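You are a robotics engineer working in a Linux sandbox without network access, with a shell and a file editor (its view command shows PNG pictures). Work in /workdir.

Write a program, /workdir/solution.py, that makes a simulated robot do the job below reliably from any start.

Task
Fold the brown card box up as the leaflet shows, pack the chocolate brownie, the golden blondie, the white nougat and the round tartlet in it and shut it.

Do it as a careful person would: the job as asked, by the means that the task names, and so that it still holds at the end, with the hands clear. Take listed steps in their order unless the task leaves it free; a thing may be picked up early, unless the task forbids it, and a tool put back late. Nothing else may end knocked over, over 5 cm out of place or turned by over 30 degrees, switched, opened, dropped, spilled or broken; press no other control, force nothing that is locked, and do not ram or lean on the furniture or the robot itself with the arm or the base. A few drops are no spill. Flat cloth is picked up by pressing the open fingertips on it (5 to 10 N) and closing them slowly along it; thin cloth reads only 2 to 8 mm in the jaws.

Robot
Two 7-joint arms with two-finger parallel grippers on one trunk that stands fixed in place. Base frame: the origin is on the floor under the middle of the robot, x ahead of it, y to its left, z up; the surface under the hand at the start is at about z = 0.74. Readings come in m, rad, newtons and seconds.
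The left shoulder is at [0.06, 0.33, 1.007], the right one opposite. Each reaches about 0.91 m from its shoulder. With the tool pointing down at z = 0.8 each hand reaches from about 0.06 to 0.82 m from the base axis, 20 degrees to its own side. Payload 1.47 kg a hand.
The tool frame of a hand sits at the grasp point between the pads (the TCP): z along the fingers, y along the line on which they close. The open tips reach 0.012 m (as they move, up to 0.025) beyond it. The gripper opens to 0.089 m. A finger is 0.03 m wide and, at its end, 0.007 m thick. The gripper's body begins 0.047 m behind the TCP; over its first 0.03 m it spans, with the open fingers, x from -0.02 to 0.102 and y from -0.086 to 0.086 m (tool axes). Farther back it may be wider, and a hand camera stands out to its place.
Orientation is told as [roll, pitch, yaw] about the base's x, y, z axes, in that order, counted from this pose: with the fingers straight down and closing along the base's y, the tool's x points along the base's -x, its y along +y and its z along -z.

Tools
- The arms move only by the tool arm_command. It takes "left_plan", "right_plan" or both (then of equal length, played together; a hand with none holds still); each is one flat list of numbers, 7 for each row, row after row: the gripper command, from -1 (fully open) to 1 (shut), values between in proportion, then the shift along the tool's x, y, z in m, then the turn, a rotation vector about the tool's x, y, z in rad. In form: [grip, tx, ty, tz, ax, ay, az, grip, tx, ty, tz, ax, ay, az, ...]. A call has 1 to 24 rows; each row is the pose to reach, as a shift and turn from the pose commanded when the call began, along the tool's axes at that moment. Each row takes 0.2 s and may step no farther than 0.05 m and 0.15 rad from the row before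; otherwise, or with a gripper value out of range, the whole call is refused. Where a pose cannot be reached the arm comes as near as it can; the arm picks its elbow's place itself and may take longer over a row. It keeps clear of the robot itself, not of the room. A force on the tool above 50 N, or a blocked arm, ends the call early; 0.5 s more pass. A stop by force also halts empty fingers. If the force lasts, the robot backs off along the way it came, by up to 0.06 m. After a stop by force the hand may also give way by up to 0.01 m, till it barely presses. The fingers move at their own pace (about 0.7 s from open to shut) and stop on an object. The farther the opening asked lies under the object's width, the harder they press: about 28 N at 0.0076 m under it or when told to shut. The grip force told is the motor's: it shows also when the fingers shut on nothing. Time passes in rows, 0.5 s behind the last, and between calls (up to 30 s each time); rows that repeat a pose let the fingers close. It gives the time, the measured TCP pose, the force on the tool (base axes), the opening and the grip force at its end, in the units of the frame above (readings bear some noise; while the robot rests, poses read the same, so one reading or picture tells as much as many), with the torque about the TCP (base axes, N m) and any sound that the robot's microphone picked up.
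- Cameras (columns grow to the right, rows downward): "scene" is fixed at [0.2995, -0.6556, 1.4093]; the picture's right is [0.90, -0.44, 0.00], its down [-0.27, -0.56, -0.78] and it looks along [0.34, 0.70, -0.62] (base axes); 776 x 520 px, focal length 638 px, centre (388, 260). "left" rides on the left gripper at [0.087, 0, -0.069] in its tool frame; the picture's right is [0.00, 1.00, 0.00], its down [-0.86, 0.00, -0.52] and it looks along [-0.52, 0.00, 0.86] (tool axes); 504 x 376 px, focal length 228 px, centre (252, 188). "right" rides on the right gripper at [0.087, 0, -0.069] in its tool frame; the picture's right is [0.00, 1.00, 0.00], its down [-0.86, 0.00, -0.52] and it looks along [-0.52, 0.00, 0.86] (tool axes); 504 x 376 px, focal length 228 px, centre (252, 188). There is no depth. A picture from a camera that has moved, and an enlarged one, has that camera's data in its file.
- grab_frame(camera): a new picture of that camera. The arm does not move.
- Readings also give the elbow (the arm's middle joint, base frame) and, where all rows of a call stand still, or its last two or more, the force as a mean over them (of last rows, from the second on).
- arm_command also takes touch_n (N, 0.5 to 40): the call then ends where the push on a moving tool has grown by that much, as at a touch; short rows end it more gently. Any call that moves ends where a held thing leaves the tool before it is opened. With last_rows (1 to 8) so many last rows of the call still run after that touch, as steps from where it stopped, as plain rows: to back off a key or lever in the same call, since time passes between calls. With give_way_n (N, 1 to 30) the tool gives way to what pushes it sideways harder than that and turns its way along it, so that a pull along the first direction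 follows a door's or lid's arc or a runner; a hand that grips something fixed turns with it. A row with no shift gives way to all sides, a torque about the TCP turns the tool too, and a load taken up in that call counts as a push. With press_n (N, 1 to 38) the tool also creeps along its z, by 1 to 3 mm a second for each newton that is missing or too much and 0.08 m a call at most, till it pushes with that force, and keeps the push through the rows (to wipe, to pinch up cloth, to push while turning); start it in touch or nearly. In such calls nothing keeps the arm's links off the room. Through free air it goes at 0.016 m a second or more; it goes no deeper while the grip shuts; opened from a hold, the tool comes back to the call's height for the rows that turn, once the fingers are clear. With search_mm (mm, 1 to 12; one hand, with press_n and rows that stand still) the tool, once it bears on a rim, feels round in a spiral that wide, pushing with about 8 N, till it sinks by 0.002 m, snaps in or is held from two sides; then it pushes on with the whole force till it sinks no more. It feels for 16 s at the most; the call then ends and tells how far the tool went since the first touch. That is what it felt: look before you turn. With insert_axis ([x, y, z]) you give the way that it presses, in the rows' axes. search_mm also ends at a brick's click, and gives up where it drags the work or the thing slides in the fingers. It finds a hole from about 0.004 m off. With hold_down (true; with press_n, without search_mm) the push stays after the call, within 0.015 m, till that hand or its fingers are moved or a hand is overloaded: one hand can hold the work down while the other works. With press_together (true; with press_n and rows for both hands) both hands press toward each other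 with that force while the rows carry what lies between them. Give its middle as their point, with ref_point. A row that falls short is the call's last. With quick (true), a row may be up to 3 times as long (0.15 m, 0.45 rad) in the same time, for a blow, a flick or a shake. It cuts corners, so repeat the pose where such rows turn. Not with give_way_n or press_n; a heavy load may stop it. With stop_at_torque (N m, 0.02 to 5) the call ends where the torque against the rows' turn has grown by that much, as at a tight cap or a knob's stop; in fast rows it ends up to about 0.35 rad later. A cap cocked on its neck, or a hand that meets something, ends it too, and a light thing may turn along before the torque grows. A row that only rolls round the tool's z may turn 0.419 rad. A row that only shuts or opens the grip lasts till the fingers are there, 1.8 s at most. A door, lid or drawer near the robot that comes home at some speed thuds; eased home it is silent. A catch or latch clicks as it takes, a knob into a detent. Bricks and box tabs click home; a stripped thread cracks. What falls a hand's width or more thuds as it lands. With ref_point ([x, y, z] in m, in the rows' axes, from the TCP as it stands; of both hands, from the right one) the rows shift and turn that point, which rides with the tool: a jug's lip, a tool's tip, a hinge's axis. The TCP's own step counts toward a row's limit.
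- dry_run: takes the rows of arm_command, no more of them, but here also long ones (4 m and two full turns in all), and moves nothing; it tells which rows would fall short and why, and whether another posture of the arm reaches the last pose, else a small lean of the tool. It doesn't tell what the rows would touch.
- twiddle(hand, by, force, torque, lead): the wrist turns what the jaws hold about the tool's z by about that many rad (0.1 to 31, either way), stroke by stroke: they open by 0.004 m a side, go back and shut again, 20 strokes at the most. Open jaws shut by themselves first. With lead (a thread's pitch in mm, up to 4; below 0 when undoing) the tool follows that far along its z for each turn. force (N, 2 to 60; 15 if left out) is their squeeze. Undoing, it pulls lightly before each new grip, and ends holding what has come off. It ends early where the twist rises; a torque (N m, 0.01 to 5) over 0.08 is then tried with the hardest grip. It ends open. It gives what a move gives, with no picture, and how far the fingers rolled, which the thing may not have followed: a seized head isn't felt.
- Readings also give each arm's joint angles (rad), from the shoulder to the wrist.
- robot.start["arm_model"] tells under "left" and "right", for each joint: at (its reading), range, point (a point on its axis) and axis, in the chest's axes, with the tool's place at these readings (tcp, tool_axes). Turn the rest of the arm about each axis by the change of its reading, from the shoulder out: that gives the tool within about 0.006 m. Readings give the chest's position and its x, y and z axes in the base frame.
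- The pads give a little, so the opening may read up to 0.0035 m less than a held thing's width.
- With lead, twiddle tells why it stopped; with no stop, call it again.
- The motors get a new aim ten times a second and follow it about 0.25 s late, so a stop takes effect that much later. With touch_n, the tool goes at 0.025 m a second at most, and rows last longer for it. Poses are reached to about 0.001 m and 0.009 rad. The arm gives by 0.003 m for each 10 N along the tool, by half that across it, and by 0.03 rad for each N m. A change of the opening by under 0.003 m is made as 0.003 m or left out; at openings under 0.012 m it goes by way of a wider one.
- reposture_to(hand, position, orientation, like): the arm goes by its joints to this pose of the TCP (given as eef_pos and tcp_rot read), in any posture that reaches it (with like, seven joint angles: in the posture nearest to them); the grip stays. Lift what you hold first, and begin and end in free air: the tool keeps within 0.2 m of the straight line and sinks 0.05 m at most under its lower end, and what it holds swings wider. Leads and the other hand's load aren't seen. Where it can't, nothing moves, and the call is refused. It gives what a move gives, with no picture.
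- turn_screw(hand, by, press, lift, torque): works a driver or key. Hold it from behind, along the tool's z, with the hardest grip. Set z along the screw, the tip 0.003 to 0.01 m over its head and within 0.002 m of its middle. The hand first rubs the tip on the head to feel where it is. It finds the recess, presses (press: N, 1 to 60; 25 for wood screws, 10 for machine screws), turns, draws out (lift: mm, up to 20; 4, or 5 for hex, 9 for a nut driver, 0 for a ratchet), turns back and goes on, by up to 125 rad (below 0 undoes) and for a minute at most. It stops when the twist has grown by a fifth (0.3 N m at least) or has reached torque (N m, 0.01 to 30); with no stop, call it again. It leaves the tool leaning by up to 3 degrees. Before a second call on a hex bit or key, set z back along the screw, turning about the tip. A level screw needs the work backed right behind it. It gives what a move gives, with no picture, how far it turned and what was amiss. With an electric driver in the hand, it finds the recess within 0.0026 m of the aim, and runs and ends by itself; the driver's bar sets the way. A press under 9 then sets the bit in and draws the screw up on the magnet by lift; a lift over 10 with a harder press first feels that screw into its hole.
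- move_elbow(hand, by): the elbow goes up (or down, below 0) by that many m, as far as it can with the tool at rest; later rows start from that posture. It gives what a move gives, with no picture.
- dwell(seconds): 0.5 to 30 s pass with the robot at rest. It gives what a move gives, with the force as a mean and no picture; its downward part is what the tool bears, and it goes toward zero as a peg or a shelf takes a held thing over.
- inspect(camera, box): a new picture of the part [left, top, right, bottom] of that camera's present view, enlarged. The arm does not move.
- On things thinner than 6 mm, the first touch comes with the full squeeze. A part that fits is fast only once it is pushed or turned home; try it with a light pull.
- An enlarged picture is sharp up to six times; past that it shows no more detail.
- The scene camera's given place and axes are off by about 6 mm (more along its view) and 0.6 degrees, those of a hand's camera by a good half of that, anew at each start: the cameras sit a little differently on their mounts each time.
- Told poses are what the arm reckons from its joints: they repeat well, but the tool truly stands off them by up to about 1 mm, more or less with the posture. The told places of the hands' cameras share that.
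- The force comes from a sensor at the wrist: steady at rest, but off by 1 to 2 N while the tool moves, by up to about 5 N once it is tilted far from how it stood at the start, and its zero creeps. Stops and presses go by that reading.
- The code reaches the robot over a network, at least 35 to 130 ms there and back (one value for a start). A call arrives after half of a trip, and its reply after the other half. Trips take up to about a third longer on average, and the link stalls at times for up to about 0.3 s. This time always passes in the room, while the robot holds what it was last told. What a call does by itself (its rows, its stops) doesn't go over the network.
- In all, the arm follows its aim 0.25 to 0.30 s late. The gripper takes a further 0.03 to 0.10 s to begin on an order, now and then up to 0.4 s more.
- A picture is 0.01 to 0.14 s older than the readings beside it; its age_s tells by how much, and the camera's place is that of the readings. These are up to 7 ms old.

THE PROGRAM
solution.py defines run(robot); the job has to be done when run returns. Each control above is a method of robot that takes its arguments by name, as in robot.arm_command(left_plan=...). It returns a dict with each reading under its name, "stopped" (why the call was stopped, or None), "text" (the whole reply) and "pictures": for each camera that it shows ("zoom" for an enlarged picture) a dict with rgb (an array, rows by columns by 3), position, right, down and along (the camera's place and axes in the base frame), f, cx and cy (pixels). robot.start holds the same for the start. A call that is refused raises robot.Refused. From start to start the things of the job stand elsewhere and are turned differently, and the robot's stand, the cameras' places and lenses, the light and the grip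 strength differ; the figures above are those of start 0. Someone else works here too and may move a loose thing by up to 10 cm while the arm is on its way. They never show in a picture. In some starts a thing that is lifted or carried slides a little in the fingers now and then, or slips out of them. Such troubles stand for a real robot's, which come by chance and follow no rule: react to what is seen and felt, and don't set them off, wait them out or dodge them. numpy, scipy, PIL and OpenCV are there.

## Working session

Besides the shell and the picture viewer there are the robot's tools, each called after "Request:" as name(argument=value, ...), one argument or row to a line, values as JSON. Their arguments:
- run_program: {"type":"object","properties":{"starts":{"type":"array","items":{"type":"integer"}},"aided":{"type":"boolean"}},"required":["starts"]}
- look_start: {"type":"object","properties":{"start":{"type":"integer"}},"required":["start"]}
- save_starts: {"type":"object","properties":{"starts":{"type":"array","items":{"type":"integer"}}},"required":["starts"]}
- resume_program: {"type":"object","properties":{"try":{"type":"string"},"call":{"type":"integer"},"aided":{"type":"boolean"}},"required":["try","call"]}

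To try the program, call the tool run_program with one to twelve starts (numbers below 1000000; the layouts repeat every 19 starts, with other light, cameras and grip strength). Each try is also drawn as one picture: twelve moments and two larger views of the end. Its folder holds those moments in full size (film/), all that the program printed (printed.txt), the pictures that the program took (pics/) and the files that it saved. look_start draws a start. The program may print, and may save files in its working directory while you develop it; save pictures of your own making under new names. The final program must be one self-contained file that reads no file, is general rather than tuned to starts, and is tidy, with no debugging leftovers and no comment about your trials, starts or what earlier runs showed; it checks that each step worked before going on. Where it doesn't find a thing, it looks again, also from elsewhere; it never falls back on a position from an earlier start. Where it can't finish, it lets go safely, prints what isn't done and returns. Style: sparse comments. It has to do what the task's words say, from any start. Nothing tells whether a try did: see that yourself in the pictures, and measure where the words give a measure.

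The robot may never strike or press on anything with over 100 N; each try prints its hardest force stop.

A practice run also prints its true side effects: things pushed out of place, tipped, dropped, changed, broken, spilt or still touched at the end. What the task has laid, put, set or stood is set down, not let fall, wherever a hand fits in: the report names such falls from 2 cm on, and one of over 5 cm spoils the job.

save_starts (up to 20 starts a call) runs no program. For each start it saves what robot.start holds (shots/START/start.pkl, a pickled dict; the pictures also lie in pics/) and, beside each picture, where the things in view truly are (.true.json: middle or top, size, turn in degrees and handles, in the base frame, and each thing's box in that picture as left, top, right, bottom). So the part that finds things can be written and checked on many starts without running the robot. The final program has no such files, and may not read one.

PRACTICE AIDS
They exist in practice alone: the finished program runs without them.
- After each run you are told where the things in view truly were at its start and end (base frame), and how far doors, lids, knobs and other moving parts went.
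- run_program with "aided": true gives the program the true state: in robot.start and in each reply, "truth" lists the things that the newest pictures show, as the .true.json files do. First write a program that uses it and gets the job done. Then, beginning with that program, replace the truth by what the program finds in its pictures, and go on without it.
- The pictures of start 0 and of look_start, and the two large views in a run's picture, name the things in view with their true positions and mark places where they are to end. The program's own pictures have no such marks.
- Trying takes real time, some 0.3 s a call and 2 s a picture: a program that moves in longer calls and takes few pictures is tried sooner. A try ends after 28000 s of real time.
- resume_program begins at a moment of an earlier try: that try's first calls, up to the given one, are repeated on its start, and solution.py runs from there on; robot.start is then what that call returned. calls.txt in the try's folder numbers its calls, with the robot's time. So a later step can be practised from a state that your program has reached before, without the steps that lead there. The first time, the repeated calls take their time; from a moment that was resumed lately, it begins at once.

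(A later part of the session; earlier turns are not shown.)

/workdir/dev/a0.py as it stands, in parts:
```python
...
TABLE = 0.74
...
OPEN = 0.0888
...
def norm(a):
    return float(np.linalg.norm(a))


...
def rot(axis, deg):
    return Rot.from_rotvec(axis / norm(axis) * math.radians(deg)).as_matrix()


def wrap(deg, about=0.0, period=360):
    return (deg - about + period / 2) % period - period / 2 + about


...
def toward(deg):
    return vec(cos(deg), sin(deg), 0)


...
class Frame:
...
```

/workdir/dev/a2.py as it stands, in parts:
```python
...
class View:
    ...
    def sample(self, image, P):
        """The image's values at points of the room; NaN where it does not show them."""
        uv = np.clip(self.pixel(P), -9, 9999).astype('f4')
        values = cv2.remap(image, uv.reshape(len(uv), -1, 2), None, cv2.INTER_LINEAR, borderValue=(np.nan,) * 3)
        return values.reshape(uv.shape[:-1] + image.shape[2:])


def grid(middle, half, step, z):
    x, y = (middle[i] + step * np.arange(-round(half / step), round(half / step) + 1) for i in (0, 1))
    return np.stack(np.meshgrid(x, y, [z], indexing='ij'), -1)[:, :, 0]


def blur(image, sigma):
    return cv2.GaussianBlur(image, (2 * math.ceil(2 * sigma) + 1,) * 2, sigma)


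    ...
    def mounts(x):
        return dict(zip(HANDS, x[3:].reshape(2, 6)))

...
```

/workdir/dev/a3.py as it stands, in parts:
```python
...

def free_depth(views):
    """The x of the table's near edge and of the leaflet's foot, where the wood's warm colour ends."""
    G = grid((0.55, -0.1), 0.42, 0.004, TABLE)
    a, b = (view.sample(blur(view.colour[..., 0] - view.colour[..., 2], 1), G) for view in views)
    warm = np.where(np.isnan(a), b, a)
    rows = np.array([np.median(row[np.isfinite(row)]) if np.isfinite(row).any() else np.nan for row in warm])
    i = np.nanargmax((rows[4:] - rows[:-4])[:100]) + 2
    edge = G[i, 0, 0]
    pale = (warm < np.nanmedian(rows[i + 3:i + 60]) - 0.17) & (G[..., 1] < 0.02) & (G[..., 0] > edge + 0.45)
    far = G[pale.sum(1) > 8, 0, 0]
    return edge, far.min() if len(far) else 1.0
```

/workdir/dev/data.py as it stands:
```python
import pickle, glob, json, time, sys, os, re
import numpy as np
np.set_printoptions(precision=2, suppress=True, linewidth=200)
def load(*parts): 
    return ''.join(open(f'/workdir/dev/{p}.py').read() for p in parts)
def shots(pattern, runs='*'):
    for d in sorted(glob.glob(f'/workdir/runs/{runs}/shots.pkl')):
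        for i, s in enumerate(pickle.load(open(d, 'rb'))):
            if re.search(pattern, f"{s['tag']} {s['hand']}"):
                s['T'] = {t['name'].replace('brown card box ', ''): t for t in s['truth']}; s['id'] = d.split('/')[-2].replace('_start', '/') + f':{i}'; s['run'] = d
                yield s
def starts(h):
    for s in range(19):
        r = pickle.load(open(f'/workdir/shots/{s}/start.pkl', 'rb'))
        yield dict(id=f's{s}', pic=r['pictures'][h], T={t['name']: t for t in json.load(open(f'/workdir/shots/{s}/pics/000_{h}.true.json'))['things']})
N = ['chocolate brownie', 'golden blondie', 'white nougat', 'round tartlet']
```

View /workdir/view/o.png

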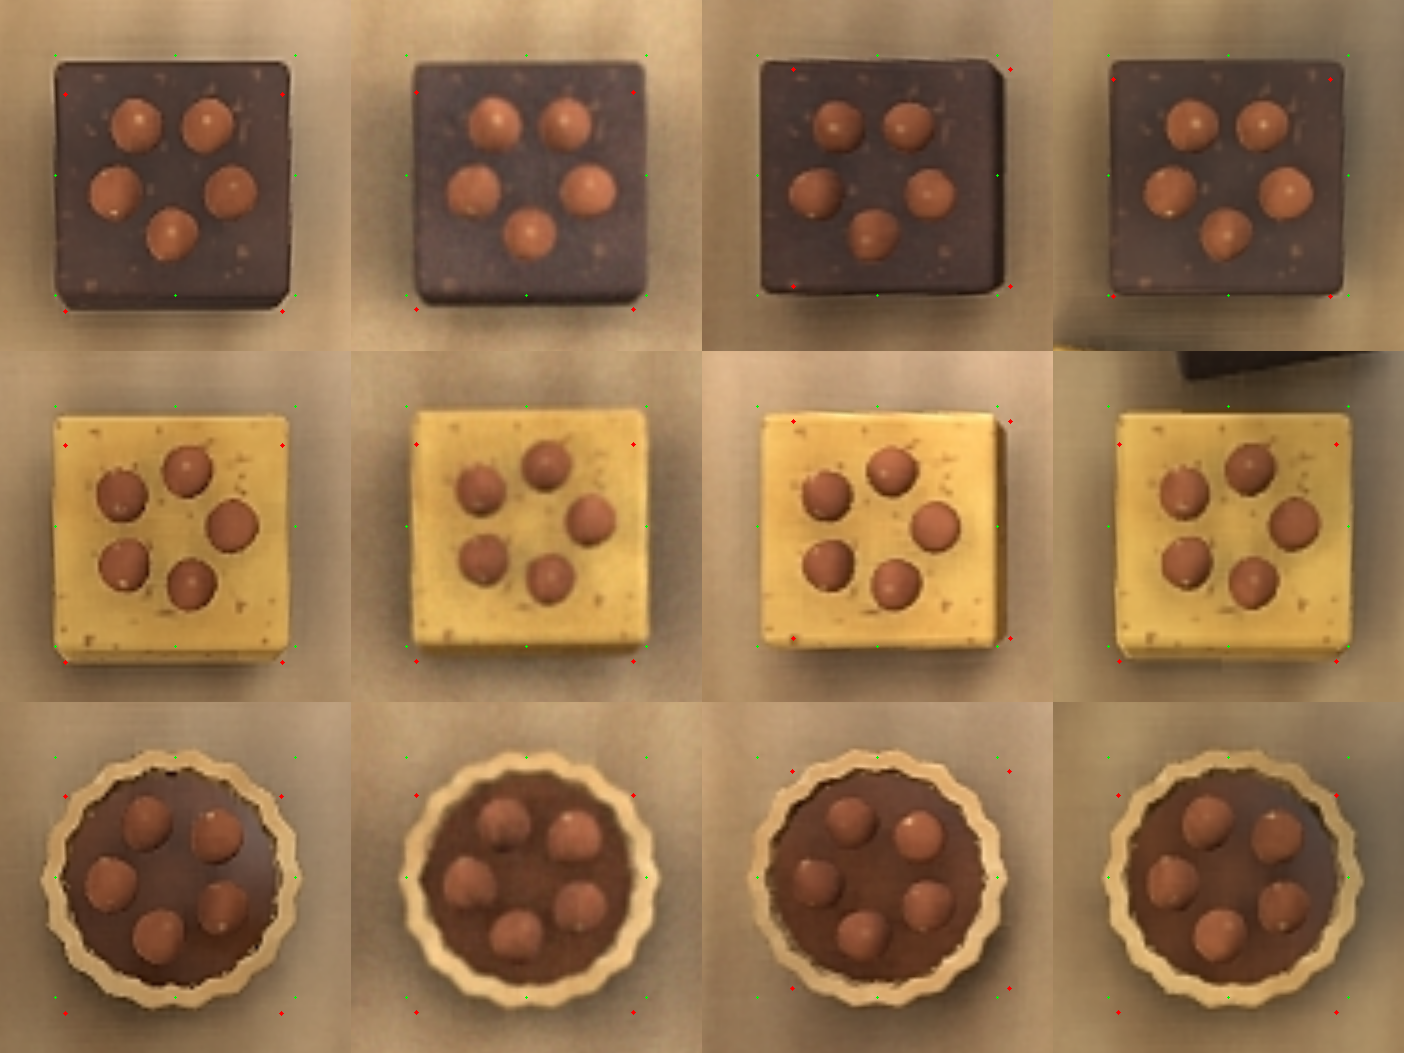

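```bash
cd /workdir; python3 - <<'E'
s=open('dev/a3.py').read()
i=s.index('def free_depth')
new='''

BOARD, BAKE_TOP = TABLE + 0.01, 0.015
# name: width, round or not, the mix of log colours that is about 1 higher on its top than around it
BAKES = {'chocolate brownie': (0.048, False, (-0.8, -0.8, 0)),
         'golden blondie': (0.048, False, (1.5, 1.5, -3)),
         'white nougat': (0.048, False, (-1.3, 0, 2.1)),
         'round tartlet': (0.052, True, (0, -0.6, -0.6))}


def outline(is_round):
    """Points and outward normals on a square bake's edge, or on that of the tartlet's filling."""
    if is_round:
        N = np.array([toward(a) for a in range(0, 360, 18)])
        return 0.0215 * N, N
    N = np.repeat([X, Y, -X, -Y], 5, 0)
    return 0.0237 * N + np.cross(Z, N) * np.tile(np.linspace(-0.018, 0.018, 5), 4)[:, None], N


def spot_bake(view, name, middle, half, foot=BOARD):
    """Where within `half` of `middle` a bake's outline fits best, and how well (1 at most)."""
    _, is_round, mix = BAKES[name]
    tone, (edge, normals), yaw = view.colour @ np.array(mix, 'f4'), outline(is_round), 0
    pixel = norm(view.p - (*middle[:2], foot)) / view.f
    for half, step, turn in ((half, 0.004, 15), (0.004, 0.001, 3), (0.001, 0.00033, 1)):
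        places, gap, fits = grid(middle, half, step, foot).reshape(-1, 1, 3), max(0.75 * step, 1.2 * pixel, 0.001), []
        soft = blur(tone, max(0.5, 0.5 * gap / pixel))
        for a in [0] if is_round else yaw + turn * np.arange(-3, 4):
            P, N = places + edge @ rot(Z, a).T, normals @ rot(Z, a).T
            P[..., 2] += BAKE_TOP * (is_round | (np.sum(N * (view.p - P), -1) < 0))
            score = np.tanh(2 * np.nan_to_num(view.sample(soft, P - N * gap) - view.sample(soft, P + N * gap))).mean(1)
            fits.append((score.max(), a, places[score.argmax(), 0]))
        score, yaw, middle = max(fits, key=lambda fit: fit[0])
    return Frame(middle, yaw), score


'''
open('dev/a3.py','w').write(new+s[i:])
E
cat > /tmp/t.py <<'E'
import sys; sys.path.insert(0,'/workdir/dev')
from data import *
exec(load('a0','a1','a2','a3'))
M=pickle.load(open('dev/mounts.pkl','rb'))
for st in (1,2,3,4):
    S=list(shots('.',f'047_start{st}'))
    V=[View(s['pic'],M[st][s['hand']],s['w']) for s in S]
    for k,n in enumerate(N):
        t=time.time(); F,sc=spot_bake(V[0],n,(0.55,0.2),0.3); T=S[0]['T'][n]; t=time.time()-t
        F2,s2=spot_bake(V[2+k],n,F.o,0.11); T2=S[2+k]['T'][n]
        neg=max(spot_bake(V[i],n,(0.55,-0.25),0.2)[1] for i in (1,7,9))
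        print(st,'   %s %.2f'%(n[:6],sc),(F.o-T['centre'])[:2]*1000,'%.0f t%.1f'%(wrap(F.yaw-T['yaw'],0,90),t),'| %.2f'%s2,(F2.o-T2['centre'])[:2]*1000,'%.0f'%wrap(F2.yaw-T2['yaw'],0,90),'| neg %.2f'%neg, 'z',np.array([spot_bake(V[2+k],n,F2.o,.008,BOARD+dz)[1] for dz in (-.01,-.005,0,.005,.01)]))
for s in starts('left'):
    v=View(s['pic'],opening=OPEN); out=[]
    for n in N:
        F,sc=spot_bake(v,n,(0.55,0.2),0.3); e=norm((F.o-s['T'][n]['centre'])[:2])*1000 if n in s['T'] else -1; out.append('%.2f/%.0f'%(sc,e))
    print(s['id'],*out,end=' | ')
E
python3 /tmp/t.py 2>&1 | grep -v Warn
```

```text
1    chocol 0.94 [-1.33  0.  ] 1 t0.6 | 0.95 [-0.66 -0.33] 0 | neg 0.35 z [0.51 0.76 0.94 0.91 0.59]
1    golden 0.77 [-1.34  1.  ] 1 t0.7 | 0.85 [-1.01 -0.67] -1 | neg 0.31 z [0.72 0.79 0.85 0.85 0.74]
1    white  0.96 [-2.33 -0.67] 0 t0.7 | 0.93 [-0.66 -1.  ] 0 | neg 0.34 z [0.64 0.81 0.93 0.82 0.44]
1    round  0.99 [-1.67 -0.33] 27 t0.1 | 0.79 [-1.    0.01] 27 | neg 0.21 z [0.45 0.47 0.79 0.96 0.9 ]
2    chocol 0.86 [-1.33  0.67] 0 t0.7 | 0.88 [-0.33  0.67] 0 | neg 0.47 z [0.6  0.83 0.88 0.73 0.54]
2    golden 0.79 [-0.67 -1.67] 1 t0.7 | 0.81 [-1.34 -0.34] -1 | neg 0.33 z [0.7  0.75 0.81 0.81 0.7 ]
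2    white  0.93 [-1.    1.33] 0 t0.6 | 0.79 [-1.33  0.33] 0 | neg 0.28 z [0.71 0.83 0.79 0.69 0.56]
2    round  0.95 [-0.67  1.33] -3 t0.1 | 0.95 [-0.34  0.66] -3 | neg 0.41 z [0.72 0.92 0.95 0.9  0.65]
3    chocol 0.98 [-1.67 -2.  ] -2 t0.7 | 0.96 [-0.67 -1.  ] 0 | neg 0.29 z [0.5  0.84 0.96 0.88 0.58]
3    golden 0.85 [ 0.33 -3.  ] 1 t0.7 | 0.89 [-0.34 -2.  ] 0 | neg 0.14 z [0.63 0.83 0.89 0.86 0.69]
3    white  0.73 [-2.33  0.33] 2 t0.6 | 0.87 [-1.   -1.34] 0 | neg 0.26 z [0.72 0.87 0.87 0.74 0.44]
3    round  0.90 [-1.67  0.33] -19 t0.1 | 0.95 [-1.   -0.01] -19 | neg 0.14 z [0.55 0.65 0.95 0.96 0.82]
4    chocol 0.94 [0.   1.67] 1 t0.5 | 0.77 [ 0.33 -0.33] 0 | neg 0.39 z [0.4  0.51 0.76 0.73 0.53]
4    golden 0.77 [-0.33 -1.33] 3 t0.5 | 0.86 [-0.66  1.01] -1 | neg 0.38 z [0.69 0.73 0.86 0.88 0.81]
4    white  0.91 [0.33 2.67] 1 t0.5 | 0.94 [0.33 0.34] 0 | neg 0.35 z [0.66 0.87 0.94 0.85 0.45]
4    round  0.96 [0.67 2.33] 40 t0.1 | 0.91 [0.   1.66] 40 | neg 0.20 z [0.49 0.6  0.91 0.94 0.77]
s0 0.93/10 0.75/6 0.92/9 0.98/7 | s1 0.95/3 0.79/7 0.95/5 0.99/5 | s2 0.90/5 0.66/3 0.87/4 0.90/3 | s3 0.96/8 0.89/7 0.80/6 0.98/8 | s4 0.89/5 0.81/6 0.95/5 0.98/5 | s5 0.96/2 0.75/3 0.88/2 0.97/3 | s6 0.89/4 0.78/4 0.89/5 0.98/3 | s7 0.91/0 0.73/4 0.94/2 0.98/3 | s8 0.91/2 0.83/1 0.97/1 0.96/1 | s9 0.93/4 0.87/5 0.87/6 0.94/5 | s10 0.82/3 0.81/1 0.84/4 0.94/3 | s11 0.46/127 0.41/88 0.93/3 0.97/3 | s12 0.92/5 0.74/8 0.87/5 0.95/5 | s13 0.88/3 0.76/6 0.84/5 0.92/6 | s14 0.82/1 0.72/1 0.90/1 0.89/1 | s15 0.88/9 0.67/11 0.94/8 0.94/9 | s16 0.94/3 0.81/5 0.96/3 0.99/4 | s17 0.67/7 0.72/3 0.40/420 0.94/6 | s18 0.86/4 0.80/5 0.97/5 0.98/5 | 
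```

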